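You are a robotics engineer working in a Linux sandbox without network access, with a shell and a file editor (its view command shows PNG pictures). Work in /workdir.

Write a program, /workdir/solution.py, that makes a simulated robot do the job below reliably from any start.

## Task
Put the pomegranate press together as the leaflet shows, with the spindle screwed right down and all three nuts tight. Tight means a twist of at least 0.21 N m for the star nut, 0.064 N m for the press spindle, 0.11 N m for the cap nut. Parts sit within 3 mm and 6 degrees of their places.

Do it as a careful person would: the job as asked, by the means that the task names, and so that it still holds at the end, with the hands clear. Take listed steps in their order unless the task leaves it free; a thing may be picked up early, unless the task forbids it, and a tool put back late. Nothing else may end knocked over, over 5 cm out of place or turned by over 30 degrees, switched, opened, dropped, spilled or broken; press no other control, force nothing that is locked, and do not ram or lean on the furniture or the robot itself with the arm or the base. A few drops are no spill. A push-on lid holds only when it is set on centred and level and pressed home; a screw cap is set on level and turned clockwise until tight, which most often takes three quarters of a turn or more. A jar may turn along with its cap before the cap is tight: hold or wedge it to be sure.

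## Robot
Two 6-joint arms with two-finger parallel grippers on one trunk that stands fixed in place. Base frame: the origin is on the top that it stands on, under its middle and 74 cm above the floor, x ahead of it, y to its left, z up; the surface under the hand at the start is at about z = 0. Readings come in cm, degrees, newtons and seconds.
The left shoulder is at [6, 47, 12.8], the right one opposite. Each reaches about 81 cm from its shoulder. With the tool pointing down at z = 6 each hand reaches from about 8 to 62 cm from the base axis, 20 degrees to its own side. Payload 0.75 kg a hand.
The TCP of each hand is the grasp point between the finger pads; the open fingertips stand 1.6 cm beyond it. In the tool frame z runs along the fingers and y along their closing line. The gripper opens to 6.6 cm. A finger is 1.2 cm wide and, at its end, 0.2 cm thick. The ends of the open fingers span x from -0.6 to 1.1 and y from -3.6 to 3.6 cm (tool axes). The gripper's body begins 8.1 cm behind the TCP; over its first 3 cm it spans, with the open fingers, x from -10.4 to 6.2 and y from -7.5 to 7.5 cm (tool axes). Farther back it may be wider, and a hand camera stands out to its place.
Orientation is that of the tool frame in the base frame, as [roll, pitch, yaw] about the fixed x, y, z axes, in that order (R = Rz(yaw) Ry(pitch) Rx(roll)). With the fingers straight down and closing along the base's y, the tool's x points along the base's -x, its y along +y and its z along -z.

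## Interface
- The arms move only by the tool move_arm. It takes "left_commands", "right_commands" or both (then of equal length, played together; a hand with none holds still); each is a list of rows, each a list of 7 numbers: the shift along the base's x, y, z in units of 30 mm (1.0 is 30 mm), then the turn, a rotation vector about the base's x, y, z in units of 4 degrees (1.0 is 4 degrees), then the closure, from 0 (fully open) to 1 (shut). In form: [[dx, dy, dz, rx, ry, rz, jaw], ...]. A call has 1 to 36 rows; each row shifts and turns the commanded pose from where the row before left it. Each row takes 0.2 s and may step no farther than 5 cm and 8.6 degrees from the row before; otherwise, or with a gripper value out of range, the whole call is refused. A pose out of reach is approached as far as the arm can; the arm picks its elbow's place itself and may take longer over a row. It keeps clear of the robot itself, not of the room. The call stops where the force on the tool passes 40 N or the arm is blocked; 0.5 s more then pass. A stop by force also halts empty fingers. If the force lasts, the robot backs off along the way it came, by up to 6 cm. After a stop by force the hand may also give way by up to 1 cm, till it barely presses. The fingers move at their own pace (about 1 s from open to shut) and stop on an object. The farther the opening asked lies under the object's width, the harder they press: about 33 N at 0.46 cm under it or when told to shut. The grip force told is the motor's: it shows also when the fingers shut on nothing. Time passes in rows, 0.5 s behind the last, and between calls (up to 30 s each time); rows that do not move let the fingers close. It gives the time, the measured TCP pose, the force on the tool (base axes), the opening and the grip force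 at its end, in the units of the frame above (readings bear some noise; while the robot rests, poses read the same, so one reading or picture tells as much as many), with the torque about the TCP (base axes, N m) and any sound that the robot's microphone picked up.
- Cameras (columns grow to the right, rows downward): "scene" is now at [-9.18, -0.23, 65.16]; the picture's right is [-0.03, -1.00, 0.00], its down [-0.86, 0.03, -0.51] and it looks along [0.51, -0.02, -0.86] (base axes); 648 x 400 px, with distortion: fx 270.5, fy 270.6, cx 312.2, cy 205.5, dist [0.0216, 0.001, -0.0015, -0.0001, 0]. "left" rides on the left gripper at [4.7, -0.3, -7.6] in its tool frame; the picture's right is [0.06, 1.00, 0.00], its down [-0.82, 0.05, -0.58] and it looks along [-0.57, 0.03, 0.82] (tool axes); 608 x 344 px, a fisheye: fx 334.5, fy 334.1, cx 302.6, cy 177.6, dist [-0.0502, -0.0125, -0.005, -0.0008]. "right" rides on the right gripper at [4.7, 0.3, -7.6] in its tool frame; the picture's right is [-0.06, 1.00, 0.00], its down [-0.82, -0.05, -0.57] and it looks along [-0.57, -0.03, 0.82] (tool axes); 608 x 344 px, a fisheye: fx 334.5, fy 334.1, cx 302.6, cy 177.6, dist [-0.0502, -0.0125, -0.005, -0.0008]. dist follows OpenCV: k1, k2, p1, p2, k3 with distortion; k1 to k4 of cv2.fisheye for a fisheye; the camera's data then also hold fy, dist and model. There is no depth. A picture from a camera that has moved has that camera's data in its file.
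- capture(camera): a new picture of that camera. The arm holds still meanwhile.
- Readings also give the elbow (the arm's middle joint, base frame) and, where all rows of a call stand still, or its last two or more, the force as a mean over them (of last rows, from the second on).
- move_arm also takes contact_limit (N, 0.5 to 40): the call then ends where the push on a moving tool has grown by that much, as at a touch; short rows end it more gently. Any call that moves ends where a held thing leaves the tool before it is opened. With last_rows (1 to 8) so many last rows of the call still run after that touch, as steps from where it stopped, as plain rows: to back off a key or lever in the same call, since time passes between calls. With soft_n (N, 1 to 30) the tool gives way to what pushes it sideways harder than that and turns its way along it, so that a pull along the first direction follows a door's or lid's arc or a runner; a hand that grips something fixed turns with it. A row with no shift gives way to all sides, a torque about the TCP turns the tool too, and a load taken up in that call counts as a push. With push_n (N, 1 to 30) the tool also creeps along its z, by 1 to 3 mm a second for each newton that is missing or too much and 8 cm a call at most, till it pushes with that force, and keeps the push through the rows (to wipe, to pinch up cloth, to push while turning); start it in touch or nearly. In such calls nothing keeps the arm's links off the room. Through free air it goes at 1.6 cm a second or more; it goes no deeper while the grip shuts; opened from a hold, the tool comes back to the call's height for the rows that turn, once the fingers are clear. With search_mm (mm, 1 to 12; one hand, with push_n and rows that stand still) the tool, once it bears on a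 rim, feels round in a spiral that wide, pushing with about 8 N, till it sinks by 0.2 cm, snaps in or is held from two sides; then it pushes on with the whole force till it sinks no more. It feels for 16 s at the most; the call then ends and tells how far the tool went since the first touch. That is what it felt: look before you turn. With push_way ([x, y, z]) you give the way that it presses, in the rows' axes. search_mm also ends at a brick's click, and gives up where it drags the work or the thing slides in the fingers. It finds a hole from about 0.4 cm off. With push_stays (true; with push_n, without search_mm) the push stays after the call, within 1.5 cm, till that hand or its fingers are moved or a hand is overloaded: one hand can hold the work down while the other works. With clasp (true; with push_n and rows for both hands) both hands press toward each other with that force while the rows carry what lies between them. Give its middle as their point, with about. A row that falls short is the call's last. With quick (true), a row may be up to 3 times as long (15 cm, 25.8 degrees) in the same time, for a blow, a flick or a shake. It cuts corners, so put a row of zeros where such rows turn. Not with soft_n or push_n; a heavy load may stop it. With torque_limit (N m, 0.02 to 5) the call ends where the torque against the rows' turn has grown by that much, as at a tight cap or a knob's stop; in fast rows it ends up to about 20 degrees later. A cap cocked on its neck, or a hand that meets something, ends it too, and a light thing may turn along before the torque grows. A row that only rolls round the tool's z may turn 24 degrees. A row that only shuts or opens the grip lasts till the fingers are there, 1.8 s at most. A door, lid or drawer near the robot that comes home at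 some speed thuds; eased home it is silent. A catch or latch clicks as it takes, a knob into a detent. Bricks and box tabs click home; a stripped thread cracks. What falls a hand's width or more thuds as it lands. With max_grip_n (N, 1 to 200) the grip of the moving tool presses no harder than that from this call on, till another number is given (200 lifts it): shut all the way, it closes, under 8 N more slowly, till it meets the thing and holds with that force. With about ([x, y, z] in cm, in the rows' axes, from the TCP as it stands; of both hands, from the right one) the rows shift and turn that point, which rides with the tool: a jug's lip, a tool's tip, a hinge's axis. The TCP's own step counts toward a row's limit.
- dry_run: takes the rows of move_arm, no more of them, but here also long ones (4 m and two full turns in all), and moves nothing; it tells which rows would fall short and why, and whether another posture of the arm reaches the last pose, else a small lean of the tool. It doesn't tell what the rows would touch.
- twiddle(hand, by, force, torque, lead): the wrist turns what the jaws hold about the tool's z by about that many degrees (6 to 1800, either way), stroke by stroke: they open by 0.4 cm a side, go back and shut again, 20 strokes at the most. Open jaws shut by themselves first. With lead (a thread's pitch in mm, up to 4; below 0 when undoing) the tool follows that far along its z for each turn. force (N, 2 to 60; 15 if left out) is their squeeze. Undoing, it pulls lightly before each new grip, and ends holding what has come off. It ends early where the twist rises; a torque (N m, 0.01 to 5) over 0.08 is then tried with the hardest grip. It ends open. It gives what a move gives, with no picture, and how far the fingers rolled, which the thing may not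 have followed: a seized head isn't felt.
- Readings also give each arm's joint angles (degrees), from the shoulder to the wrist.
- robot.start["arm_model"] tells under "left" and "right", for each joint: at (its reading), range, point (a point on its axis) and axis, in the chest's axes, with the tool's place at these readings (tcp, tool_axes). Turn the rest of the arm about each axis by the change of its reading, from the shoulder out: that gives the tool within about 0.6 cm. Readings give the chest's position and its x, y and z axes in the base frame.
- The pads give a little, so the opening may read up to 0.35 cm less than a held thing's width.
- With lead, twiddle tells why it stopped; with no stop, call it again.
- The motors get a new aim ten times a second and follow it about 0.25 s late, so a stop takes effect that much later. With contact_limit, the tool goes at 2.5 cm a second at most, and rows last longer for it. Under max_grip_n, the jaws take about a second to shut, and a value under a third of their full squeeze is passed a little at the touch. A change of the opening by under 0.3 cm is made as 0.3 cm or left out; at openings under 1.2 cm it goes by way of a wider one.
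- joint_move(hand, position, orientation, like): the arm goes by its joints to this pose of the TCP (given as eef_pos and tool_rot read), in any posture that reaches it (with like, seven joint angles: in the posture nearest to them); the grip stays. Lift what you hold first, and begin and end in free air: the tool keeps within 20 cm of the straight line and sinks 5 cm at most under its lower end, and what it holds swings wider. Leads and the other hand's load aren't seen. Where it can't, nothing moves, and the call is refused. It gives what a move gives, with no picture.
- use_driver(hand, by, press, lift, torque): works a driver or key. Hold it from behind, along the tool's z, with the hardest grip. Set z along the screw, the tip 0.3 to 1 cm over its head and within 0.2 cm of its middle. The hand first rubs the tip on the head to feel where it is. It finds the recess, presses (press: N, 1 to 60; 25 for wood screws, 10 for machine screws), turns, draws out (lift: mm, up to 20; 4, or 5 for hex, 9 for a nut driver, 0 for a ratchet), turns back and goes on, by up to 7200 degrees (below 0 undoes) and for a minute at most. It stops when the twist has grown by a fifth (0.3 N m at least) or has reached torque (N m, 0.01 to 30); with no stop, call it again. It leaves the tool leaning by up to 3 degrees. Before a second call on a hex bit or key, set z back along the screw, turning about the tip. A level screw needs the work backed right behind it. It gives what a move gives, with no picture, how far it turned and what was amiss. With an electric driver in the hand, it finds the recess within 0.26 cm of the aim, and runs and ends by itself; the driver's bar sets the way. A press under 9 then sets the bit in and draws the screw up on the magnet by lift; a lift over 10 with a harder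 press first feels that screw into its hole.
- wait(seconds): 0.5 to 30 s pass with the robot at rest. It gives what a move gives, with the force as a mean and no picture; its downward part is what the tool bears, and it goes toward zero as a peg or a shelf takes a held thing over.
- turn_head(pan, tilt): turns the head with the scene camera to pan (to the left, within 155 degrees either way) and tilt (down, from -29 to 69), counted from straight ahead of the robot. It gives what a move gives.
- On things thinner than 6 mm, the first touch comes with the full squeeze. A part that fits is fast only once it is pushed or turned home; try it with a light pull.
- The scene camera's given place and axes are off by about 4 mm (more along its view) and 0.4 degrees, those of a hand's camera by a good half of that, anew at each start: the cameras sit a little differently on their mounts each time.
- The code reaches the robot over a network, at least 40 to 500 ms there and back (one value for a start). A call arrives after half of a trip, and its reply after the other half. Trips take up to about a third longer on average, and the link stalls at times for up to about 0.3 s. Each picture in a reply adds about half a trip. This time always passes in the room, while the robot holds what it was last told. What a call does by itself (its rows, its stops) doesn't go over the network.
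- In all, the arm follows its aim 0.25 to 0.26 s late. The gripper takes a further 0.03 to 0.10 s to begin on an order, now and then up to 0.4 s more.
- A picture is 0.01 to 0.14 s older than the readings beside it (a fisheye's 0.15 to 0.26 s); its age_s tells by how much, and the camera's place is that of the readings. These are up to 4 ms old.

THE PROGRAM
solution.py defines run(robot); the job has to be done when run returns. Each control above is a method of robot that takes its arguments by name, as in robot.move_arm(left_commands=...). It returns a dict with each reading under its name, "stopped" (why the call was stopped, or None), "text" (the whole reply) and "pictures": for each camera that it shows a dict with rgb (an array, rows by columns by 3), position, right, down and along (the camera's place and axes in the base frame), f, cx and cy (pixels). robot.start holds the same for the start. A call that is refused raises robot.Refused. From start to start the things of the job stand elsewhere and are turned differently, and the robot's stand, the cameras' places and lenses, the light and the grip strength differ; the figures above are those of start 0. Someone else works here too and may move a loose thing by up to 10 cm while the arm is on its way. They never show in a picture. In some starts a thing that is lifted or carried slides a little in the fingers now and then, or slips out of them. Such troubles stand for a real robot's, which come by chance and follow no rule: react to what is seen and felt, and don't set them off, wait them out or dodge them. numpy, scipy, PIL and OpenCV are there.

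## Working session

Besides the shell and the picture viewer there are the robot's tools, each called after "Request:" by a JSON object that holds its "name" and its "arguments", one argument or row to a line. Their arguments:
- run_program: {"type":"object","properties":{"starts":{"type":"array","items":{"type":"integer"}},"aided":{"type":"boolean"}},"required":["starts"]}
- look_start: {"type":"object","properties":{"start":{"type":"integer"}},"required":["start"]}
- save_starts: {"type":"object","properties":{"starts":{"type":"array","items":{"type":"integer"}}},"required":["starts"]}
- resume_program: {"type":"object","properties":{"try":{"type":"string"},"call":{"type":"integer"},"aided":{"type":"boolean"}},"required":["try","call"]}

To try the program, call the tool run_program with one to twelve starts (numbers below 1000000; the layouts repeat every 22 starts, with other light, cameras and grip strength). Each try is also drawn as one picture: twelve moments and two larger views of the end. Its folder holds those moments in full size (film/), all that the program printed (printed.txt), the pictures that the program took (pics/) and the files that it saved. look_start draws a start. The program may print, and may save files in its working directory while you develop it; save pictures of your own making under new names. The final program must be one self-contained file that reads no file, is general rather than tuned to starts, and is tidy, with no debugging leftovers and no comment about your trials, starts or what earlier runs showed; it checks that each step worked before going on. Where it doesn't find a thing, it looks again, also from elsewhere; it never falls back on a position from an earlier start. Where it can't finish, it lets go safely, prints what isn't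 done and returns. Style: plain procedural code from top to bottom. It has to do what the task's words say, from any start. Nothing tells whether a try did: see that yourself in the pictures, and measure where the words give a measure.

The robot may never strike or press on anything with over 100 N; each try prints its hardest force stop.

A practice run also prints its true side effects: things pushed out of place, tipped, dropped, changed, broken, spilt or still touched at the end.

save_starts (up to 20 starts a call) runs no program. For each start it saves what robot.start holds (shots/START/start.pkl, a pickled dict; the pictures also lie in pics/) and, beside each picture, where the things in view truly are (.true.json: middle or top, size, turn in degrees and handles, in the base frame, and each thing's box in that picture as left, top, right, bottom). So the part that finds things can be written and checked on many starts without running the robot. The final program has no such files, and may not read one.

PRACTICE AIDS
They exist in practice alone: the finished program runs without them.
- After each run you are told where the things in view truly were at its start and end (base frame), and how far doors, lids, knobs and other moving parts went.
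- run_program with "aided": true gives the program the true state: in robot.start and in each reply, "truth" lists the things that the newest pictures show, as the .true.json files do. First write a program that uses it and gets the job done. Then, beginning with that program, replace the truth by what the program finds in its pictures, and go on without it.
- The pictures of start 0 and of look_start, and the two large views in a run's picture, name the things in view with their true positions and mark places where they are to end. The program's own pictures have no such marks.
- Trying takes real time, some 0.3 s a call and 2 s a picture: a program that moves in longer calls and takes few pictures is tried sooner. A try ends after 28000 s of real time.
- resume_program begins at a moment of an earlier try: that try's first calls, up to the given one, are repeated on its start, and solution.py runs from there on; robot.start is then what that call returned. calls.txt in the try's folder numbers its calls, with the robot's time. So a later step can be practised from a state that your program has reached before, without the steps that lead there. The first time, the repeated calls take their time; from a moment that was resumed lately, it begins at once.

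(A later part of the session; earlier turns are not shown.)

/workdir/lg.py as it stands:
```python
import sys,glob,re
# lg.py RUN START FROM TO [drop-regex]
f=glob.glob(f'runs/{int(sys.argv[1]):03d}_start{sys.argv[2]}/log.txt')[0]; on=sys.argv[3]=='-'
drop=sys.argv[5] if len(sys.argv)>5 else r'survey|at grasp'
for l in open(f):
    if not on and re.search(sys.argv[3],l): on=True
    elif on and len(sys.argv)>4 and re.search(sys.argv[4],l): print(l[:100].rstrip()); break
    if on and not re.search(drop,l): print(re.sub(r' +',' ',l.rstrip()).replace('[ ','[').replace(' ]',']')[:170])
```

Request:
{"name": "run_program", "arguments": {
  "starts": [265,269,277,284,293,298,299,301,302,304,306,294],
  "aided": true
}}

```text
start 265: the program ran to its end; ended at 2319 s after 1016 calls; force stops 0; side effects: none; picture: runs/043_start265/film.png
truly, at the start (base frame, cm): press base middle [33.1, -11.0, 9.5], turned 97.0 degrees; juice cup middle [8.8, -8.4, 2.0], turned 61.0 degrees; seed catcher middle [20.0, -30.6, 1.0], turned 98.0 degrees; juice pan middle [36.4, 10.0, 0.8], turned 77.0 degrees; drain disc middle [15.7, 22.7, 0.6], turned -62.0 degrees; press basket middle [23.3, 6.8, 2.8], turned -89.0 degrees; press plunger middle [12.9, 3.0, 2.9], turned -100.0 degrees; spacer tube middle [44.8, -27.4, 5.3], turned -85.0 degrees; spacer tube middle [45.2, -32.4, 5.3], turned -85.0 degrees; crossbar middle [29.5, -34.8, 0.9], turned -84.0 degrees; washer middle [46.1, -43.2, 1.7], turned -85.0 degrees; washer middle [46.5, -47.8, 1.7], turned -85.0 degrees; hand grip middle [11.0, -20.4, 0.6], turned 119.0 degrees; star nut middle [37.5, -27.2, 0.9], turned 98.0 degrees; star nut middle [35.3, -33.5, 0.9], turned 95.0 degrees; press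 spindle middle [50.5, -45.6, 1.4], turned 2.0 degrees
truly, at the end (base frame, cm): press base middle [33.1, -11.0, 9.5], turned 97.0 degrees; juice cup middle [38.1, -10.4, 3.4], turned 82.0 degrees; seed catcher middle [38.1, -10.3, 4.7], turned -113.0 degrees; juice pan middle [31.3, -11.1, 7.0], turned 97.0 degrees; drain disc middle [29.7, -11.3, 7.2], turned 31.0 degrees; press basket middle [29.8, -11.3, 9.4], turned -97.0 degrees; press plunger middle [29.8, -11.3, 10.7], turned 13.0 degrees; spacer tube middle [30.4, -18.2, 11.2], turned -1.0 degrees; spacer tube middle [28.9, -4.6, 11.2], turned -106.0 degrees; crossbar middle [29.7, -11.3, 16.7], turned 97.0 degrees; washer middle [30.5, -18.1, 17.6], turned 43.0 degrees; hand grip middle [29.7, -11.3, 20.4], turned -171.0 degrees; star nut middle [28.9, -4.6, 18.6], turned 26.0 degrees; star nut middle [30.5, -18.1, 18.6], turned 11.0 degrees; press spindle middle [29.7, -11.3, 17.9], turned 8.0 degrees; cap nut middle [29.7, -11.3, 21.9], turned -84.0 degrees
['== cap call 1015 shot 190 t=2311.0'] ['Trouble: the pan is not where it was seen.', 'Trouble: the star 1 is not where it was seen.', 'Trouble: there is no room to take the spindle.', 'Trouble: the grip does not go over the square.', 'The press is put together.']

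start 269: the program ran to its end; ended at 2079 s after 984 calls; force stops 0; side effects: none; picture: runs/043_start269/film.png
truly, at the start (base frame, cm): press base middle [32.3, -15.7, 9.5], turned 8.0 degrees; juice cup middle [12.0, -28.1, 2.0], turned -65.0 degrees; seed catcher middle [33.6, -52.3, 1.0], turned 165.0 degrees; juice pan middle [42.4, 5.0, 0.8], turned -100.0 degrees; drain disc middle [23.9, 9.7, 0.6], turned 6.0 degrees; press basket middle [28.2, -0.4, 2.8], turned 2.0 degrees; press plunger middle [10.0, -0.2, 2.9], turned -65.0 degrees; spacer tube middle [61.5, -23.1, 5.3], turned -110.0 degrees; spacer tube middle [59.8, -27.8, 5.3], turned -110.0 degrees; crossbar middle [30.6, -36.8, 0.9], turned -87.0 degrees; washer middle [56.0, -37.9, 1.7], turned -110.0 degrees; washer middle [54.4, -42.2, 1.7], turned -110.0 degrees; hand grip middle [21.4, -43.4, 0.6], turned -119.0 degrees; star nut middle [46.5, -29.9, 0.9], turned 105.0 degrees; star nut middle [37.5, -30.4, 0.9], turned 103.0 degrees; press spindle middle [53.0, -31.6, 1.3], turned 144.0 degrees
truly, at the end (base frame, cm): press base middle [32.2, -15.7, 9.5], turned 9.0 degrees; juice cup middle [32.9, -20.6, 3.4], turned -147.0 degrees; seed catcher middle [32.9, -20.5, 4.7], turned -172.0 degrees; juice pan middle [31.9, -13.9, 7.0], turned 9.0 degrees; press basket middle [31.6, -12.4, 9.4], turned -139.0 degrees; press plunger middle [31.7, -12.3, 10.7], turned 168.0 degrees; spacer tube middle [24.9, -13.4, 11.2], turned -150.0 degrees; spacer tube middle [38.4, -11.2, 11.2], turned -164.0 degrees; crossbar middle [31.7, -12.3, 16.7], turned 9.0 degrees; hand grip middle [31.7, -12.3, 20.4], turned -17.0 degrees; star nut middle [38.3, -11.3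, 18.6], turned -137.0 degrees; star nut middle [24.9, -13.4, 18.6], turned 12.0 degrees; cap nut middle [31.7, -12.3, 21.9], turned 16.0 degrees; glazed scallop middle [27.5, 47.2, 1.4], turned 90.0 degrees; tasting pick middle [45.3, 48.4, 4.3], turned -90.0 degrees; oil cruet middle [21.0, -66.0, 3.8], turned -90.0 degrees
['== cap call 983 shot 184 t=2070.9'] ['Trouble: no free way to a pose.', 'The press is put together.']

start 277: the program ran to its end; ended at 2187 s after 1001 calls; force stops 0; side effects: none; picture: runs/043_start277/film.png
truly, at the start (base frame, cm): press base middle [33.2, -10.1, 9.5], turned -78.0 degrees; juice cup middle [19.3, -26.6, 2.0], turned -102.0 degrees; seed catcher middle [18.0, -18.4, 1.0], turned -105.0 degrees; juice pan middle [42.3, 12.9, 0.8], turned -88.0 degrees; drain disc middle [23.8, 17.0, 0.6], turned 157.0 degrees; press basket middle [12.3, 12.9, 2.8], turned -156.0 degrees; press plunger middle [34.2, 26.7, 2.9], turned -176.0 degrees; spacer tube middle [47.3, -25.2, 5.3], turned -91.0 degrees; spacer tube middle [47.2, -30.2, 5.3], turned -91.0 degrees; crossbar middle [34.5, -31.5, 0.9], turned -90.0 degrees; washer middle [47.0, -41.0, 1.7], turned -91.0 degrees; washer middle [46.9, -45.6, 1.7], turned -91.0 degrees; hand grip middle [24.1, -47.9, 0.6], turned 167.0 degrees; star nut middle [39.2, -25.4, 0.9], turned 94.0 degrees; star nut middle [40.4, -31.1, 0.9], turned -15.0 degrees; press spindle middle [60.7, -38.1, 1.3], turned 119.0 degrees
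truly, at the end (base frame, cm): press base middle [32.0, -11.6, 9.5], turned -78.0 degrees; juice cup middle [27.2, -12.7, 3.4], turned 134.0 degrees; seed catcher middle [27.2, -12.6, 4.7], turned -93.0 degrees; juice pan middle [33.9, -11.1, 7.0], turned -78.0 degrees; press basket middle [35.3, -10.9, 9.4], turned 130.0 degrees; press plunger middle [35.3, -10.8, 10.7], turned 18.0 degrees; spacer tube middle [33.9, -4.2, 11.2], turned 79.0 degrees; spacer tube middle [36.7, -17.5, 11.2], turned 136.0 degrees; crossbar middle [35.3, -11.0, 16.7], turned 102.0 degrees; hand grip middle [35.3, -11.0, 20.4], turned -83.0 degrees; star nut middle [36.7, -17.6, 18.6], turned -9.0 degrees; star nut middle [33.9, -4.3, 18.6], turned 91.0 degrees; press spindle middle [35.3, -11.0, 17.9], turned -176.0 degrees; cap nut middle [35.3, -11.0, 21.9], turned 25.0 degrees; oil cruet middle [21.0, -61.0, 3.8], turned -90.0 degrees; glazed scallop middle [27.4, 52.2, 1.4], turned 90.0 degrees
['== cap call 1000 shot 181 t=2178.8'] ['Trouble: the fingers did not close on the star 1.', 'The press is put together.']

start 284: the program ran to its end; ended at 3104 s after 1199 calls; force stops 0; side effects: none; picture: runs/043_start284/film.png
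truly, at the start (base frame, cm): press base middle [39.1, -8.9, 9.5], turned -1.0 degrees; juice cup middle [17.7, -17.0, 2.0], turned -96.0 degrees; seed catcher middle [21.6, -42.2, 1.0], turned -157.0 degrees; juice pan middle [41.3, 19.8, 0.8], turned 63.0 degrees; drain disc middle [7.3, 16.6, 0.6], turned -9.0 degrees; press basket middle [23.4, -5.6, 2.8], turned -63.0 degrees; press plunger middle [18.5, 5.3, 2.9], turned 140.0 degrees; spacer tube middle [46.5, -24.5, 5.3], turned -90.0 degrees; spacer tube middle [46.5, -29.5, 5.3], turned -90.0 degrees; crossbar middle [14.9, -31.6, 0.9], turned -18.0 degrees; washer middle [46.4, -40.3, 1.7], turned -90.0 degrees; washer middle [46.4, -44.9, 1.7], turned -90.0 degrees; hand grip middle [32.3, -35.9, 0.6], turned 154.0 degrees; star nut middle [29.7, -23.4, 0.9], turned 85.0 degrees; star nut middle [36.2, -26.9, 0.9], turned 79.0 degrees; press spindle middle [60.0, -32.7, 1.3], turned -177.0 degrees
truly, at the end (base frame, cm): press base middle [34.5, -12.4, 9.5], turned -42.0 degrees; juice cup middle [31.2, -16.0, 3.4], turned -29.0 degrees; seed catcher middle [31.2, -15.9, 4.7], turned -5.0 degrees; juice pan middle [35.9, -11.0, 7.0], turned -42.0 degrees; press basket middle [37.0, -9.7, 9.4], turned -121.0 degrees; press plunger middle [37.0, -9.8, 10.7], turned 81.0 degrees; spacer tube middle [31.8, -5.2, 11.2], turned 146.0 degrees; spacer tube middle [41.9, -14.3, 11.2], turned 25.0 degrees; crossbar middle [36.7, -9.8, 16.7], turned 138.0 degrees; washer middle [41.9, -14.3, 17.7], turned -67.0 degrees; hand grip middle [32.3, -35.9, 0.6], turned 154.0 degrees; star nut middle [31.7, -5.3, 18.6], turned 22.0 degrees; star nut middle [25.0, 35.5, 1.4], turned 42.0 degrees; press spindle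 middle [60.0, -32.7, 1.3], turned -177.0 degrees; cap nut middle [29.6, -49.4, 0.9], turned -122.0 degrees; glazed scallop middle [27.5, 52.2, 1.4], turned 90.0 degrees
['== star 1 call 688 shot 157 t=1529.2'] ['Trouble: the fingers did not close on the star 1.', 'Trouble: the star 1 is not on its seat.', 'Trouble: the star 2 is not where it was seen.', 'Trouble: the star 2 is not to be found.', 'Trouble: the star 2 is not to be found.', 'Trouble: the star 2 is not to be found.', 'Trouble: the star 2 is not to be found.', 'Trouble: the star 2 is not to be found.']

start 293: the program ran to its end; ended at 2272 s after 912 calls; force stops 0; side effects: none; picture: runs/043_start293/film.png
truly, at the start (base frame, cm): press base middle [37.0, -16.0, 9.5], turned -96.0 degrees; juice cup middle [17.8, -18.9, 2.0], turned 110.0 degrees; seed catcher middle [55.4, -50.4, 1.0], turned 155.0 degrees; juice pan middle [36.5, 6.9, 0.8], turned -83.0 degrees; drain disc middle [32.3, 25.3, 0.6], turned -68.0 degrees; press basket middle [14.0, -2.9, 2.8], turned -93.0 degrees; press plunger middle [23.1, 14.9, 2.9], turned 174.0 degrees; spacer tube middle [46.5, -29.5, 5.3], turned -90.0 degrees; spacer tube middle [46.5, -34.5, 5.3], turned -90.0 degrees; crossbar middle [27.7, -40.8, 0.9], turned -104.0 degrees; washer middle [46.5, -45.3, 1.7], turned -90.0 degrees; hand grip middle [7.5, -33.2, 0.6], turned 90.0 degrees; star nut middle [51.3, -21.3, 0.9], turned 78.0 degrees; star nut middle [37.5, -40.9, 0.9], turned 110.0 degrees; press spindle middle [55.7, -35.4, 1.3], turned -59.0 degrees; cap nut middle [34.4, -46.5, 0.9], turned -167.0 degrees
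truly, at the end (base frame, cm): press base middle [36.0, -16.5, 9.5], turned -90.0 degrees; juice cup middle [31.0, -16.4, 3.4], turned 155.0 degrees; seed catcher middle [31.0, -16.5, 4.7], turned 63.0 degrees; juice pan middle [38.0, -16.5, 7.0], turned -90.0 degrees; drain disc middle [39.5, -16.5, 7.2], turned 66.0 degrees; press basket middle [39.5, -16.5, 9.4], turned 11.0 degrees; press plunger middle [39.4, -16.5, 10.7], turned 147.0 degrees; spacer tube middle [39.5, -9.6, 11.2], turned -112.0 degrees; spacer tube middle [39.4, -23.3, 11.2], turned -61.0 degrees; crossbar middle [39.4, -16.5, 16.7], turned -90.0 degrees; washer middle [39.4, -23.3, 17.6], turned -9.0 degrees; hand grip middle [39.4, -16.5, 20.4], turned 168.0 degrees; star nut middle [39.4, -23.3, 18.6], turned -49.0 degrees; star nut middle [39.5, -9.7, 18.6], turned -16.0 degrees; press spindle middle [39.4, -16.5, 17.9], turned 165.0 degrees; cap nut middle [39.4, -16.5, 21.9], turned -62.0 degrees
['== cap call 911 shot 170 t=2264.3'] ['The press is put together.']

start 298: the program ran to its end; ended at 2253 s after 941 calls; force stops 0; side effects: none; picture: runs/043_start298/film.png
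truly, at the start (base frame, cm): press base middle [35.9, -8.5, 9.5], turned -85.0 degrees; juice cup middle [58.2, -19.0, 2.0], turned -173.0 degrees; seed catcher middle [13.0, -18.2, 1.0], turned 0.0 degrees; juice pan middle [37.0, 11.5, 0.8], turned -88.0 degrees; drain disc middle [16.5, -8.1, 0.6], turned 33.0 degrees; press basket middle [23.4, 11.3, 2.8], turned 51.0 degrees; press plunger middle [6.5, 13.4, 2.9], turned -10.0 degrees; spacer tube middle [41.9, -25.1, 5.3], turned -89.0 degrees; spacer tube middle [42.0, -30.1, 5.3], turned -89.0 degrees; crossbar middle [28.8, -34.1, 0.9], turned -101.0 degrees; washer middle [42.1, -40.9, 1.7], turned -89.0 degrees; washer middle [42.2, -45.5, 1.7], turned -89.0 degrees; hand grip middle [18.9, -39.5, 0.6], turned 97.0 degrees; star nut middle [35.6, -23.3, 0.9], turned 94.0 degrees; star nut middle [35.6, -36.0, 0.9], turned 97.0 degrees; press spindle middle [44.6, -34.9, 2.1], turned 152.0 degrees
truly, at the end (base frame, cm): press base middle [33.1, -10.8, 9.5], turned -62.0 degrees; juice cup middle [28.6, -13.1, 3.4], turned -161.0 degrees; seed catcher middle [28.6, -13.1, 4.7], turned 144.0 degrees; juice pan middle [34.8, -9.9, 7.0], turned -62.0 degrees; press basket middle [36.1, -9.3, 9.4], turned -26.0 degrees; press plunger middle [36.1, -9.2, 10.7], turned -89.0 degrees; spacer tube middle [32.9, -3.1, 11.2], turned 65.0 degrees; spacer tube middle [39.3, -15.2, 11.2], turned -146.0 degrees; crossbar middle [36.1, -9.3, 16.7], turned 118.0 degrees; washer middle [32.9, -3.2, 17.6], turned -42.0 degrees; washer middle [39.2, -15.2, 17.6], turned -26.0 degrees; hand grip middle [36.1, -9.3, 20.4], turned 153.0 degrees; star nut middle [32.9, -3.2, 18.6], turned -83.0 degrees; star nut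 middle [39.2, -15.2, 18.6], turned -88.0 degrees; press spindle middle [36.1, -9.3, 17.9], turned -119.0 degrees; cap nut middle [36.1, -9.3, 21.9], turned -40.0 degrees
['== cap call 940 shot 174 t=2244.5'] ['The press is put together.']

start 299: the program ran to its end; ended at 2434 s after 1001 calls; force stops 0; side effects: none; picture: runs/043_start299/film.png
truly, at the start (base frame, cm): press base middle [33.2, -10.1, 9.5], turned -78.0 degrees; juice cup middle [19.3, -26.6, 2.0], turned -102.0 degrees; seed catcher middle [18.0, -18.4, 1.0], turned -105.0 degrees; juice pan middle [42.3, 12.8, 0.8], turned -88.0 degrees; drain disc middle [23.8, 17.0, 0.6], turned 157.0 degrees; press basket middle [12.3, 12.9, 2.8], turned -156.0 degrees; press plunger middle [34.2, 26.7, 2.9], turned -176.0 degrees; spacer tube middle [47.3, -25.2, 5.3], turned -91.0 degrees; spacer tube middle [47.2, -30.2, 5.3], turned -91.0 degrees; crossbar middle [34.4, -31.5, 0.9], turned -90.0 degrees; washer middle [47.0, -41.0, 1.7], turned -91.0 degrees; washer middle [46.9, -45.6, 1.7], turned -91.0 degrees; hand grip middle [24.0, -47.9, 0.6], turned 167.0 degrees; star nut middle [39.2, -25.4, 0.9], turned 94.0 degrees; star nut middle [40.4, -31.1, 0.9], turned -15.0 degrees; press spindle middle [60.6, -38.1, 1.3], turned 119.0 degrees
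truly, at the end (base frame, cm): press base middle [32.3, -11.9, 9.5], turned -71.0 degrees; juice cup middle [27.7, -13.5, 3.4], turned 36.0 degrees; seed catcher middle [27.7, -13.5, 4.7], turned -114.0 degrees; juice pan middle [34.2, -11.2, 7.0], turned -71.0 degrees; press basket middle [35.6, -10.8, 9.4], turned -59.0 degrees; press plunger middle [35.6, -10.8, 10.7], turned -107.0 degrees; spacer tube middle [33.3, -4.4, 11.2], turned 87.0 degrees; spacer tube middle [37.8, -17.2, 11.2], turned 148.0 degrees; crossbar middle [35.5, -10.7, 16.7], turned 109.0 degrees; hand grip middle [35.6, -10.7, 20.4], turned -162.0 degrees; star nut middle [37.8, -17.2, 18.6], turned 150.0 degrees; star nut middle [33.3, -4.3, 18.6], turned 113.0 degrees; cap nut middle [35.5, -10.7, 21.9], turned -100.0 degrees; oil cruet middle [21.0, -61.0, 3.8], turned -90.0 degrees; glazed scallop middle [27.4, 52.2, 1.4], turned 90.0 degrees; water cup middle [29.9, -65.0, 3.6], turned -90.0 degrees
['== cap call 1000 shot 178 t=2425.3'] ['Trouble: there is no room to take the spindle.', 'The press is put together.']

start 301: the program ran to its end; ended at 2388 s after 1042 calls; force stops 0; side effects: none; picture: runs/043_start301/film.png
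truly, at the start (base frame, cm): press base middle [27.9, -6.2, 9.5], turned -103.0 degrees; juice cup middle [42.6, -3.3, 2.0], turned -5.0 degrees; seed catcher middle [19.3, -25.4, 1.0], turned -88.0 degrees; juice pan middle [36.7, 18.0, 0.8], turned 66.0 degrees; drain disc middle [18.8, 18.1, 0.6], turned -51.0 degrees; press basket middle [12.0, 7.5, 2.8], turned -173.0 degrees; press plunger middle [19.3, 30.7, 2.9], turned 76.0 degrees; spacer tube middle [41.5, -24.5, 5.3], turned -90.0 degrees; spacer tube middle [41.5, -29.5, 5.3], turned -90.0 degrees; crossbar middle [52.4, -28.7, 0.9], turned -81.0 degrees; washer middle [41.4, -40.3, 1.7], turned -90.0 degrees; washer middle [41.4, -44.9, 1.7], turned -90.0 degrees; hand grip middle [23.6, -49.9, 0.6], turned -51.0 degrees; star nut middle [30.5, -28.9, 0.9], turned 112.0 degrees; star nut middle [33.0, -35.0, 0.9], turned -15.0 degrees; press spindle middle [41.4, -35.0, 4.9], turned -90.0 degrees
truly, at the end (base frame, cm): press base middle [24.2, -9.8, 9.5], turned -91.0 degrees; juice cup middle [19.1, -9.7, 3.4], turned -128.0 degrees; seed catcher middle [19.2, -9.7, 4.7], turned -149.0 degrees; juice pan middle [26.1, -9.8, 7.0], turned -91.0 degrees; press basket middle [27.6, -9.9, 9.4], turned 171.0 degrees; press plunger middle [27.6, -10.0, 10.7], turned 15.0 degrees; spacer tube middle [27.8, -3.1, 11.2], turned 81.0 degrees; spacer tube middle [27.4, -16.8, 11.2], turned 65.0 degrees; crossbar middle [27.7, -10.0, 16.7], turned -91.0 degrees; hand grip middle [27.7, -10.0, 20.4], turned 76.0 degrees; star nut middle [27.8, -3.1, 18.6], turned 166.0 degrees; star nut middle [27.4, -16.7, 18.6], turned 18.0 degrees; cap nut middle [27.7, -10.0, 21.9], turned 135.0 degrees; tasting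 pick middle [40.3, 53.4, 4.3], turned -90.0 degrees; tasting pick middle [40.3, 48.9, 4.3], turned -90.0 degrees; glazed scallop middle [22.4, 52.2, 1.4], turned 90.0 degrees
['== cap call 1041 shot 188 t=2379.7'] ['Trouble: the fingers did not close on the spindle.', 'The press is put together.']

start 302: the program ran to its end; ended at 850 s after 302 calls; force stops 0; side effects: none; picture: runs/043_start302/film.png
truly, at the start (base frame, cm): press base middle [32.0, -6.1, 9.5], turned -93.0 degrees; juice cup middle [17.9, -15.3, 2.0], turned 14.0 degrees; seed catcher middle [51.1, -45.8, 1.0], turned -8.0 degrees; juice pan middle [34.2, 13.1, 0.8], turned -179.0 degrees; drain disc middle [10.2, 25.2, 0.6], turned -34.0 degrees; press basket middle [17.4, 14.0, 2.8], turned 107.0 degrees; press plunger middle [34.5, 26.9, 2.9], turned 16.0 degrees; spacer tube middle [48.7, -17.6, 5.3], turned -89.0 degrees; spacer tube middle [48.8, -22.6, 5.3], turned -89.0 degrees; crossbar middle [22.7, -31.4, 0.9], turned 58.0 degrees; washer middle [49.0, -33.4, 1.7], turned -89.0 degrees; washer middle [49.0, -38.0, 1.7], turned -89.0 degrees; hand grip middle [23.4, -44.5, 0.6], turned 177.0 degrees; star nut middle [37.2, -33.6, 0.9], turned -5.0 degrees; star nut middle [36.6, -39.2, 0.9], turned -27.0 degrees; press spindle middle [52.9, -29.9, 1.3], turned -44.0 degrees
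truly, at the end (base frame, cm): press base middle [30.2, -11.1, 9.5], turned -88.0 degrees; juice cup middle [25.1, -11.3, 3.4], turned 150.0 degrees; seed catcher middle [28.5, -15.0, 2.4], turned -60.0 degrees; juice pan middle [10.6, -13.1, 0.8], turned 31.0 degrees; drain disc middle [10.2, 25.2, 0.6], turned -34.0 degrees; press basket middle [17.4, 14.0, 2.8], turned 107.0 degrees; press plunger middle [34.5, 26.9, 2.9], turned 16.0 degrees; spacer tube middle [48.7, -17.6, 5.3], turned -89.0 degrees; spacer tube middle [48.8, -22.6, 5.3], turned -89.0 degrees; crossbar middle [22.7, -31.4, 0.9], turned 58.0 degrees; hand grip middle [23.4, -44.5, 0.6], turned 177.0 degrees; star nut middle [37.2, -33.6, 0.9], turned -5.0 degrees; star nut middle [36.6, -39.2, 0.9], turned -27.0 degrees; press spindle middle [52.9, -29.9, 1.3], turned -44.0 degrees; cap nut middle [36.6, -46.5, 0.9], turned 102.0 degrees; tasting pick middle [40.3, 53.4, 4.3], turned -90.0 degrees
['== pan call 211 shot 58 t=499.9'] ['Trouble: the catcher is not on its seat.', 'Trouble: there is no room to take the catcher.', 'Trouble: there is no room to take the catcher.', 'Trouble: there is no room to take the catcher.', 'Trouble: there is no room to take the catcher.', 'Trouble: there is no room to take the catcher.', 'Trouble: there is no room to take the catcher.', 'Trouble: there is no room to take the catcher.']

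start 304: the program ran to its end; ended at 2442 s after 1070 calls; force stops 0; side effects: none; picture: runs/043_start304/film.png
truly, at the start (base frame, cm): press base middle [30.3, -7.0, 9.5], turned -83.0 degrees; juice cup middle [26.2, -24.3, 2.0], turned 99.0 degrees; seed catcher middle [8.5, -16.0, 1.0], turned -143.0 degrees; juice pan middle [45.0, 13.3, 0.8], turned 95.0 degrees; drain disc middle [30.4, 27.5, 0.6], turned 94.0 degrees; press basket middle [24.4, 8.1, 2.8], turned -83.0 degrees; press plunger middle [14.4, 16.0, 2.9], turned 140.0 degrees; spacer tube middle [46.5, -24.5, 5.3], turned -90.0 degrees; spacer tube middle [46.5, -29.5, 5.3], turned -90.0 degrees; crossbar middle [46.7, -6.1, 0.9], turned 115.0 degrees; washer middle [46.5, -40.3, 1.7], turned -90.0 degrees; washer middle [46.5, -44.9, 1.7], turned -90.0 degrees; hand grip middle [20.9, -45.6, 0.6], turned -127.0 degrees; star nut middle [49.5, -18.7, 0.9], turned -129.0 degrees; star nut middle [39.2, -37.9, 0.9], turned 111.0 degrees; press spindle middle [61.0, -32.8, 1.3], turned -10.0 degrees
truly, at the end (base frame, cm): press base middle [29.1, -9.9, 9.5], turned -71.0 degrees; juice cup middle [24.4, -11.6, 3.4], turned 113.0 degrees; seed catcher middle [24.5, -11.5, 4.7], turned -57.0 degrees; juice pan middle [30.8, -9.3, 7.0], turned -70.0 degrees; drain disc middle [32.3, -8.7, 7.2], turned -114.0 degrees; press basket middle [32.3, -8.7, 9.4], turned -93.0 degrees; press plunger middle [32.2, -8.7, 10.7], turned -92.0 degrees; spacer tube middle [30.0, -2.4, 11.2], turned 72.0 degrees; spacer tube middle [34.6, -15.2, 11.2], turned -124.0 degrees; crossbar middle [32.3, -8.8, 16.7], turned -71.0 degrees; hand grip middle [32.3, -8.8, 20.4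], turned 12.0 degrees; star nut middle [34.5, -15.2, 18.6], turned 172.0 degrees; star nut middle [30.0, -2.4, 18.6], turned 58.0 degrees; cap nut middle [32.3, -8.8, 21.9], turned -51.0 degrees; oil cruet middle [21.0, -61.0, 3.8], turned -90.0 degrees; glazed scallop middle [27.4, 52.2, 1.4], turned 90.0 degrees
['== cap call 1069 shot 203 t=2433.3'] ['Trouble: the cup slipped out of the fingers.', 'Trouble: the washer 2 does not sit in the fingers as it should.', 'Trouble: the cap slipped out of the fingers.', 'The press is put together.']

start 306: the program ran to its end; ended at 2454 s after 990 calls; force stops 0; side effects: none; picture: runs/043_start306/film.png
truly, at the start (base frame, cm): press base middle [39.1, -8.9, 9.5], turned -1.0 degrees; juice cup middle [17.7, -17.0, 2.0], turned -96.0 degrees; seed catcher middle [21.6, -42.2, 1.0], turned -157.0 degrees; juice pan middle [41.3, 19.8, 0.8], turned 63.0 degrees; drain disc middle [7.3, 16.6, 0.6], turned -9.0 degrees; press basket middle [23.4, -5.6, 2.8], turned -63.0 degrees; press plunger middle [18.5, 5.3, 2.9], turned 140.0 degrees; spacer tube middle [46.5, -24.5, 5.3], turned -90.0 degrees; spacer tube middle [46.5, -29.5, 5.3], turned -90.0 degrees; crossbar middle [14.9, -31.6, 0.9], turned -18.0 degrees; washer middle [46.4, -40.3, 1.7], turned -90.0 degrees; washer middle [46.4, -44.9, 1.7], turned -90.0 degrees; hand grip middle [32.3, -35.9, 0.6], turned 154.0 degrees; star nut middle [29.7, -23.4, 0.9], turned 85.0 degrees; star nut middle [36.2, -26.9, 0.9], turned 79.0 degrees; press spindle middle [60.0, -32.7, 1.3], turned -177.0 degrees
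truly, at the end (base frame, cm): press base middle [35.1, -12.5, 9.5], turned -32.0 degrees; juice cup middle [32.4, -16.7, 3.4], turned 31.0 degrees; seed catcher middle [32.3, -16.7, 4.7], turned 3.0 degrees; juice pan middle [36.1, -11.0, 7.0], turned -32.0 degrees; drain disc middle [37.0, -9.6, 7.2], turned 91.0 degrees; press basket middle [37.0, -9.6, 9.4], turned 43.0 degrees; press plunger middle [36.9, -9.6, 10.7], turned 108.0 degrees; spacer tube middle [31.2, -5.9, 11.2], turned 124.0 degrees; spacer tube middle [42.7, -13.2, 11.2], turned 35.0 degrees; crossbar middle [36.9, -9.6, 16.7], turned 147.0 degrees; hand grip middle [36.9, -9.6, 20.4], turned 159.0 degrees; star nut middle [42.6, -13.2, 18.6], turned -106.0 degrees; star nut middle [31.1, -6.0, 18.6], turned -14.0 degrees; press spindle middle [36.9, -9.6, 17.9], turned 164.0 degrees; cap nut middle [36.9, -9.6, 21.9], turned 10.0 degrees; oil cruet middle [21.0, -61.0, 3.8], turned -90.0 degrees
['== cap call 989 shot 179 t=2445.7'] ['The press is put together.']

start 294: the program ran to its end; ended at 2093 s after 962 calls; force stops 0; side effects: none; picture: runs/043_start294/film.png
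truly, at the start (base frame, cm): press base middle [26.2, -10.1, 9.5], turned -89.0 degrees; juice cup middle [12.4, -20.8, 2.0], turned 44.0 degrees; seed catcher middle [55.9, -21.1, 1.0], turned -95.0 degrees; juice pan middle [31.7, 10.6, 0.8], turned -76.0 degrees; drain disc middle [15.4, 16.6, 0.6], turned 142.0 degrees; press basket middle [35.0, 27.5, 2.8], turned -143.0 degrees; press plunger middle [24.7, 26.1, 2.9], turned 103.0 degrees; spacer tube middle [41.5, -24.5, 5.3], turned -90.0 degrees; spacer tube middle [41.5, -29.5, 5.3], turned -90.0 degrees; crossbar middle [29.4, -31.5, 0.9], turned -90.0 degrees; washer middle [41.4, -40.3, 1.7], turned -90.0 degrees; washer middle [41.4, -44.9, 1.7], turned -90.0 degrees; hand grip middle [50.8, -42.2, 0.6], turned 27.0 degrees; star nut middle [40.4, -13.4, 0.9], turned 106.0 degrees; star nut middle [24.0, -23.1, 0.9], turned -62.0 degrees; press spindle middle [49.9, -35.1, 1.3], turned -173.0 degrees
truly, at the end (base frame, cm): press base middle [26.3, -10.1, 9.5], turned -88.0 degrees; juice cup middle [21.2, -10.2, 3.4], turned 59.0 degrees; seed catcher middle [21.3, -10.2, 4.7], turned -108.0 degrees; juice pan middle [28.2, -10.0, 7.0], turned -88.0 degrees; press basket middle [29.7, -9.9, 9.4], turned -47.0 degrees; press plunger middle [29.6, -9.9, 10.7], turned -119.0 degrees; spacer tube middle [29.4, -3.2, 11.2], turned -21.0 degrees; spacer tube middle [29.8, -16.8, 11.2], turned 115.0 degrees; crossbar middle [29.6, -10.0, 16.7], turned -88.0 degrees; hand grip middle [29.6, -10.0, 20.4], turned 153.0 degrees; star nut middle [29.5, -3.2, 18.6], turned -23.0 degrees; star nut middle [29.8, -16.8, 18.6], turned -54.0 degrees; cap nut middle [29.6, -10.0, 21.9], turned -154.0 degrees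; tasting pick middle [40.3, 53.4, 4.3], turned -90.0 degrees; tasting pick middle [40.3, 48.9, 4.3], turned -90.0 degrees; glazed scallop middle [22.4, 52.2, 1.4], turned 90.0 degrees
['== cap call 961 shot 173 t=2084.5'] ['The press is put together.']
```

```bash
cd /workdir; python lg.py 043 284 '== washer 2' 'zzz' | cut -c1-200 | grep -v "sweep.*{}" | head -70
```

```text
== washer 2 call 486 shot 121 t=1086.2
 grasp 2.94
 look 0.44 0.87 [-0.1 -0.05 0.07] 9
 look 0.45 0.9 [-0.02 -0.01 0.03] 0
 look 0.34 0.83 [0.02 0.01 0.03] 0
 gap 3.03 18.1
 held 0.39 14 [0. -0. -0.02 -0.01 0.04 0.29]
 line up 0.43 [0.2 -0. 0.92 -0.46 -179.73 -0.02]
 held 0.38 14 [0.01 -0. -0.01 -0.03 0.01 -0.05]
 est-true (mid) [-0.02 -0.05 0.01] tilt 0.2 0.0 yaw
 down 0.6 0.13 0.8 [0.08 0.05] [-3.3, -2.5, 5.3]
 held 0.33 2 [-0.03 -0. -0.01 0.12 -0.05 -0.98]
 threaded 0.33 [-0.51 -0.51] 1.4 | true [-6.78 0.07 18.5] tilt 0 yaw 89 base [37.1 -9.6 -33.]
 seated 0.36@0.86 0.36@0.88 0.29@0.89 [-0.07 -0.07] | true [-6.87 0.01 18.5] tilt 0 yaw 89 base [37.1 -9.6 -33.]
 seated 0.41@0.80 0.41@0.81 0.33@0.82 [-0.07 -0.09] | true [-6.87 0.01 18.5] tilt 0 yaw 89 base [37.1 -9.6 -33.]
 seated 0.43@0.79 0.43@0.79 0.34@0.80 [-0.07 -0.08] | true [-6.87 0.01 18.5] tilt 0 yaw 89 base [37.1 -9.6 -33.]
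Trouble: the fingers did not close on the star 1.
 ? call 537 shot 130 t 1186.1 est [31.81 -6.83 18.64] [([29.7, -23.4, 0.0], 0), ([31.3, -5.9, 18.5], 0)]
 !! 538 move_arm None ['heard: thud, thud, thud']
 dragged 0 [-1. -1. 0.] [37.61 -9.8 -38.75] [36.94 -11. -38.75] 0.35 [37.29 -10.66 -41.76] -0.544619619063468
 seated 0.13@0.03 0.13@0.11 0.08@1.79 [0.03 -0.11] | true [3.79 -14.79 0.] tilt 0 yaw 127 base [36.8 -9.9 -42.]
 seated 0.08@0.32 0.07@0.61 0.06@0.90 [-0.02 0.06] | true [3.79 -14.79 0.] tilt 0 yaw 127 base [36.8 -9.9 -42.]
 seated 0.13@0.33 0.09@0.53 0.07@0.89 [-0.04 -0.19] | true [3.79 -14.79 0.] tilt 0 yaw 127 base [36.8 -9.9 -42.]
 seated 0.04@-0.22 0.02@0.14 0.03@0.81 [-0.02 -0.02] | true [3.79 -14.79 0.] tilt 0 yaw 127 base [36.8 -9.9 -42.]
Trouble: the star 1 is not on its seat.
 ? call 562 shot 137 t 1250.6 est [32.02 -6.23 17.96] [([29.7, -23.4, 0.0], 0), ([24.7, 35.8, 2.2], 153)]
 sweep ['star 1'] {'star 1': 0.55}
 examined 0.47 [29.81 -24.17 1.05] 0 [(0.47, 0), (0.47, 0), (0.39, 9), (0.42, 5), (0.47, 1), (0.41, 5), (0.41, 4), (0.4, 7)]
 grasp 2.13
 look 0.5 0.79 [0.09 -0.02 0.04] 1
 look 0.48 0.92 [-0.04 0.03 0.07] 0
 look 0.46 0.87 [0. 0.02 0.02] 0
 gap 3.03 17.5
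 held 0.5 14 [0.04 -0. 0.01 0.06 0.04 -0.02]
 line up 0.4 [0.16 -0. 0.89 0.03 -179.92 0.09]
 held 0.43 14 [0. -0. -0.01 0. 0.01 -0.05]
 est-true (mid) [-0.15 -0.03 -0.02] tilt 0.4 0.0 yaw
 down 0.6 0.13 0.82 [0.07 -0.12] [0.5, 1.9, 9.7]
 held 0.4 2 [0.01 -0. -0.04 0.03 0.09 0.25]
 threaded 0.4 [-0.52 -0.52] 1.5 | true [-6.76 0.07 18.5] tilt 0 yaw 106 base [36.8 -9.9 -42.]
 seated 0.44@0.76 0.44@0.77 0.35@0.78 [0.04 -0.05] | true [-6.76 0.07 18.5] tilt 0 yaw 106 base [36.8 -9.9 -42.]
 seated 0.41@0.83 0.41@0.84 0.33@0.85 [-0.01 -0.03] | true [-6.76 0.07 18.5] tilt 0 yaw 106 base [36.8 -9.9 -42.]
 seated 0.44@0.83 0.44@0.83 0.36@0.84 [-0.02 -0.04] | true [-6.76 0.07 18.5] tilt 0 yaw 106 base [36.8 -9.9 -42.]
 stroke 149 2.82 0.05 [-0.6, 0.3, -0.3] 4.8
 stroke 149 2.86 0.03 [-2.4, -0.3, -5.2] 6.8
 stroke 149 3.03 0.08 [1.5, 2.4, -0.3] 4.9
 stroke 149 3.03 0.06 [3.9, 6.8, 2.4] 5.3
 stroke 149 3.06 0.07 [-0.5, 1.2, -0.4] 5.7
 stroke 149 3.06 0.08 [3.1, 5.7, 2.9] 6.5
 stroke 149 3.06 0.04 [-0.7, -1.1, -1.5] 6.5
 stroke -21 3.03 -0.07 [-0.1, -0.5, 0.4] 2.7
 seated 0.37@0.10 0.36@0.12 0.18@0.37 [-0.01 -0.03] | true [-6.83 0. 17.7] tilt 0 yaw 74 base [36.8 -9.9 -42.]
 seated 0.39@0.08 0.39@0.09 0.18@0.22 [-0. -0.03] | true [-6.83 0. 17.7] tilt 0 yaw 74 base [36.8 -9.9 -42.]
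 tighten 0.32 [0.22 0.26 0.3 0.32 0.33] 2.89 [2.3, 6.0, -1.1] 27.0
 seated 0.35@0.06 0.35@0.08 0.27@0.12 [0.01 -0.02] | true [-6.83 0. 17.7] tilt 0 yaw 64 base [36.8 -9.9 -42.]
== star 1 call 688 shot 157 t=1529.2
 grasp 2.94
 look 0.1 0.0 [2.48 3.56 0.01] -5
Trouble: the star 2 is not where it was seen.
 ? call 691 shot 158 t 1539.7 est [29.75 -24.1 0.01] [([31.7, -5.3, 17.7], 0), ([24.7, 35.8, 2.2], 153)]
Trouble: the star 2 is not to be found.
 ? call 758 shot 188 t 1749.3 est [29.75 -24.1 0.01] [([31.7, -5.3, 17.7], 0), ([24.7, 35.8, 2.2], 153)]
Trouble: the star 2 is not to be found.
 ? call 827 shot 218 t 1962.1 est [29.75 -24.1 0.01] [([31.7, -5.3, 17.7], 0), ([24.7, 35.8, 2.2], 153)]
Trouble: the star 2 is not to be found.
 ? call 896 shot 248 t 2171.4 est [29.75 -24.1 0.01] [([31.7, -5.3, 17.7], 0), ([24.7, 35.8, 2.2], 153)]
Trouble: the star 2 is not to be found.
 ? call 964 shot 278 t 2381.0 est [29.75 -24.1 0.01] [([31.7, -5.3, 17.7], 0), ([24.7, 35.8, 2.2], 153)]
Trouble: the star 2 is not to be found.
 ? call 1031 shot 308 t 2589.9 est [29.75 -24.1 0.01] [([31.7, -5.3, 17.7], 0), ([24.7, 35.8, 2.2], 153)]
```

```bash
cd /workdir; python lg.py 043 302 '== ready' 'zzz' | cut -c1-200 | grep -v "sweep.*{}" | head -110; cat q50.py
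```

```text
== ready call 41 shot 14 t=106.4
 dragged -6.8 [-2. -5. 0.] [35.82 -6.57 -93.18] [33.51 -11.32 -91.13] 0.42 [33.77 -11.36 -87.45] -0.950768598112397
 grasp 3.0
 look 0.38 0.6 [0.13 -0.03 0.03] 0
 look 0.35 0.66 [0.05 0.05 0.01] 0
 look 0.28 0.45 [-0.01 -0. 0.09] 0
 gap 4.62 10.8
 held 0.38 14 [0.03 -0.01 -0.04 -0.27 -0.12 -4.46]
 line up 0.37 [0.27 -0.01 0.54 7. -179.78 -0.43]
 held 0.39 14 [0.01 -0. -0.01 -0.12 -0.05 1.4]
 est-true (mid) [-0.02 -0.09 -0.] tilt 0.5 1.0 yaw
 down -0.12 0.13 0.09 [0.04 -0.09] [-3.1, -4.4, 4.2]
 held 0.38 2 [0. 0. -0.01 -0.02 0.01 0.07]
 est-true (mid) [-0.04 -0.08 0.05] tilt 0.1 0.0 yaw
 centred [-0.02 -0.02 -0.26 -0.06 0.11 -0.] [-0.03 0.02]
 seated 0.46@-0.04 0.24@0.43 0.22@0.55 [0.01 0.] | true [0.03 -8.4 1.4] tilt 0 yaw -120 base [33.6 -11. -88.]
== cup call 81 shot 23 t=202.4
 grasp 2.38
 look 0.47 0.96 [-0.31 -0.16 0.03] 0
 look 0.41 0.97 [0. -0.04 -0.01] 0
 look 0.37 0.9 [0.01 0.02 0.04] 0
 gap 5.25 9.7
 held 0.29 14 [-0.02 -0.02 0.01 0.02 -0.01 0.99]
 line up 0.42 [0.32 -0.02 0.69 -1.55 -179.66 0.03]
 held 0.3 14 [-0. -0. 0. 0.01 0. 0.04]
 est-true (mid) [-0.07 -0.02 0.07] tilt 0.7 1.0 yaw
 down 1.05 0.13 0.89 [-0.04 0.06] [-1.0, -1.6, 1.8]
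 down -0.12 0 0.1 [-0. -0.12] [3.8, 6.6, 0.3]
 held 0.29 2 [0. -0. -0. 0.05 0.02 0.14]
 est-true (mid) [0.03 -0.1 0.09] tilt 0.2 0.0 yaw
 centred [-0.03 -0.03 -0.33 0.67 1. -0.01] [0.05 0.01]
 seated 0.39@0.08 0.31@0.09 0.31@0.11 [-0.07 0.06] | true [0.03 -8.4 3.7] tilt 0 yaw -23 base [33.6 -11. -88.]
== catcher call 114 shot 30 t=272.1
 grasp -0.81
 calibrated left [1.74 0.63 0.92 0.98 0.79] [0.84 0.03 -0.22 -0.28 1.69 1.09 0.17 0.03 0.26 0.07 -0.13 -0.09]
 handover left 1.7 (0.24, array([17.5, -1.5]))
 look 0.46 0.89 [-0.01 -0.03 -0.04] 0
 look 0.5 0.88 [0.04 0. 0.05] 0
 look 0.47 0.85 [-0.01 0.01 0.03] 0
 gap 0.3 28.3
 held 0.48 102 [-0.03 0.07 -0.02 -0.08 0.27 -1.02]
 look 0.35 0.74 [0.51 -0.06 0.01] -1
 look 0.38 0.84 [-0.07 -0.18 0.14] 0
 look 0.34 0.74 [0.02 0.02 0.03] 0
 gap 0.33 27.8
 held 0.28 102 [0.03 0.05 0.01 2.55 -1.21 -0.38]
 line up 0.43 [0.37 0.05 1.05 1.17 -160.86 3.48]
 held 0.29 102 [-0. 0.01 0. 0.16 0.42 -0.07]
 est-true (mid) [-0.04 0.01 0.02] tilt 0.5 1.0 yaw 0.6
 down 12.1 0.13 12.09 [0.03 0.01] [0.7, 0.2, 0.5]
 held 0.31 18 [0. 0.01 -0.02 0.16 -0.23 -0.09]
 threaded 0.31 [-0.93 -0.56] 1.7 | true [0.06 -0.09 18.26] tilt 2 yaw 0 base [33.6 -11. -88.]
 down 11.4 0 11.52 [-0.03 0.1] [3.5, 8.9, -0.3]
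 held 0.29 18 [-0. 0. -0. -0.09 -0.04 0.07]
 threaded 0.29 [-1.28 -1.32] 0.5 | true [0.06 -0.01 17.73] tilt 1 yaw 0 base [33.6 -11. -88.]
 down 10.5 0.16 10.52 [0.04 0.09] [-0.1, -1.9, -1.6]
 down 8.9 0 8.99 [0.01 0.06] [3.8, 9.5, -0.4]
 down 7.3 0 7.32 [0.04 0.03] [2.5, 1.6, 0.0]
 down 5.7 0 5.75 [-0.02 -0.09] [1.7, 1.9, 1.2]
 down 4.1 0 4.13 [-0.02 0.04] [1.5, 0.3, 1.0]
 down 2.5 0 2.54 [-0.01 0.01] [0.4, 1.2, 1.3]
 down 0.9 0 1.04 [0.01 0.06] [0.9, 1.2, 0.9]
 down -0.3 0 0.08 [-0.07 -0.02] [-1.4, -0.9, 8.5]
 seated 0.36@0.04 0.26@0.08 0.12@0.44 [0.07 -0.01] | true [0.06 -0.02 6.2] tilt 0 yaw 0 base [33.6 -11. -88.]
 seated 0.00@0.00 0.00@0.60 0.00@1.20 [0. 0.] | true [3.84 -5.24 1.4] tilt 0 yaw 28 base [33.6 -11. -88.]
 seated 0.17@0.39 0.14@0.46 0.13@0.59 [-0.05 -0.01] | true [3.84 -5.24 1.4] tilt 0 yaw 28 base [33.6 -11. -88.]
 seated 0.19@-0.74 0.19@-0.45 0.15@0.79 [0.17 0.01] | true [3.84 -5.24 1.4] tilt 0 yaw 28 base [33.6 -11. -88.]
 seated 0.10@0.41 0.09@0.59 0.08@0.97 [-0.05 0.05] | true [3.84 -5.24 1.4] tilt 0 yaw 28 base [33.6 -11. -88.]
Trouble: the catcher is not on its seat.
 ? call 205 shot 55 t 477.9 est [33.94 -11.36 6.15] [([33.6, -11.0, 6.2], 0)]
 seated 0.00@0.00 0.00@0.60 0.00@1.20 [0. 0.] | true [0.06 -0.02 6.2] tilt 0 yaw 0 base [33.6 -11. -88.]
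 seated 0.42@0.08 0.34@0.10 0.27@0.33 [0.02 0.12] | true [0.06 -0.02 6.2] tilt 0 yaw 0 base [33.6 -11. -88.]
== pan call 211 shot 58 t=499.9
 grasp 1.27
 look 0.36 0.49 [0.14 -0.03 0.09] 0
 look 0.35 0.17 [0.01 0. 0.08] 0
 look 0.31 0.12 [-0.01 0.01 0.03] 0
 gap 0.33 28.0
 held 0.27 103 [0.32 0.02 -0.3 0.7 -2.18 -3.84]
 examined 0.59 [28.78 -15.3 2.46] 1 [(0.59, 0), (0.58, 1), (0.57, 1), (0.5, 4), (0.59, 1), (0.59, 0), (0.59, 0), (0.58, 1)]
 grasp -9
 handover right -9 None
Trouble: there is no room to take the catcher.
 ? call 239 shot 64 t 577.5 est [28.79 -15.32 1.46] [([28.5, -15.0, 1.4], 0)]
 examined 0.57 [28.8 -15.26 2.44] 0 [(0.57, 1), (0.57, 0), (0.51, 4), (0.47, 6), (0.57, 0), (0.57, 0), (0.56, 0), (0.56, 1)]
 grasp -9
 handover right -9 None
Trouble: there is no room to take the catcher.
 ? call 246 shot 67 t 608.4 est [28.81 -15.28 1.44] [([28.5, -15.0, 1.4], 0)]
 examined 0.57 [28.83 -15.24 2.44] 0 [(0.57, 0), (0.57, 1), (0.56, 1), (0.47, 5), (0.57, 0), (0.57, 0), (0.57, 0), (0.56, 1)]
 grasp -9
 handover right -9 None
Trouble: there is no room to take the catcher.
 ? call 253 shot 70 t 639.0 est [28.84 -15.25 1.44] [([28.5, -15.0, 1.4], 0)]
 examined 0.57 [28.73 -15.29 2.46] 0 [(0.57, 0), (0.57, 0), (0.52, 3), (0.48, 5), (0.57, 0), (0.57, 1), (0.57, 0), (0.57, 1)]
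 grasp -9
 handover right -9 None
Trouble: there is no room to take the catcher.
 ? call 260 shot 73 t 669.4 est [28.71 -15.29 1.45] [([28.5, -15.0, 1.4], 0)]
 examined 0.58 [28.82 -15.28 2.46] 0 [(0.58, 0), (0.58, 0), (0.58, 1), (0.48, 5), (0.58, 0), (0.58, 0), (0.58, 0), (0.57, 1)]
 grasp -9
 handover right -9 None
Trouble: there is no room to take the catcher.
 ? call 267 shot 76 t 699.5 est [28.83 -15.29 1.45] [([28.5, -15.0, 1.4], 0)]
 examined 0.57 [28.71 -15.28 2.46] 1 [(0.57, 1), (0.57, 0), (0.51, 3), (0.47, 5), (0.57, 0), (0.57, 0), (0.57, 0), (0.57, 1)]
 grasp -9
 handover right -9 None
Trouble: there is no room to take the catcher.
 ? call 274 shot 79 t 729.5 est [28.69 -15.28 1.46] [([28.5, -15.0, 1.4], 0)]
 examined 0.57 [28.83 -15.24 2.44] 0 [(0.57, 0), (0.57, 0), (0.57, 1), (0.48, 5), (0.57, 0), (0.57, 0), (0.57, 0), (0.57, 1)]
import sys,pickle,glob,numpy as np
from rp import *
def track(run,st,names):
    d=rdir((run,st)); last={}
    for f in sorted(glob.glob(d+'/shots/*.pkl')):
        s=pickle.load(open(f,'rb')); T=truth_things(s['truth'])
        if 'base' not in T: continue
        for n in names:
            if n in T:
                P=inv(T['base'])@T[n]; v=np.r_[P[:3,3],tilt_of(P)/10]
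                if n not in last or np.abs(v-last[n]).max()>0.19:
                    print(f[-7:-4],'call',s['call'],n,P[:3,3],round(tilt_of(P))); last[n]=v
if __name__=='__main__': track(int(sys.argv[1]),int(sys.argv[2]),sys.argv[3:])
```

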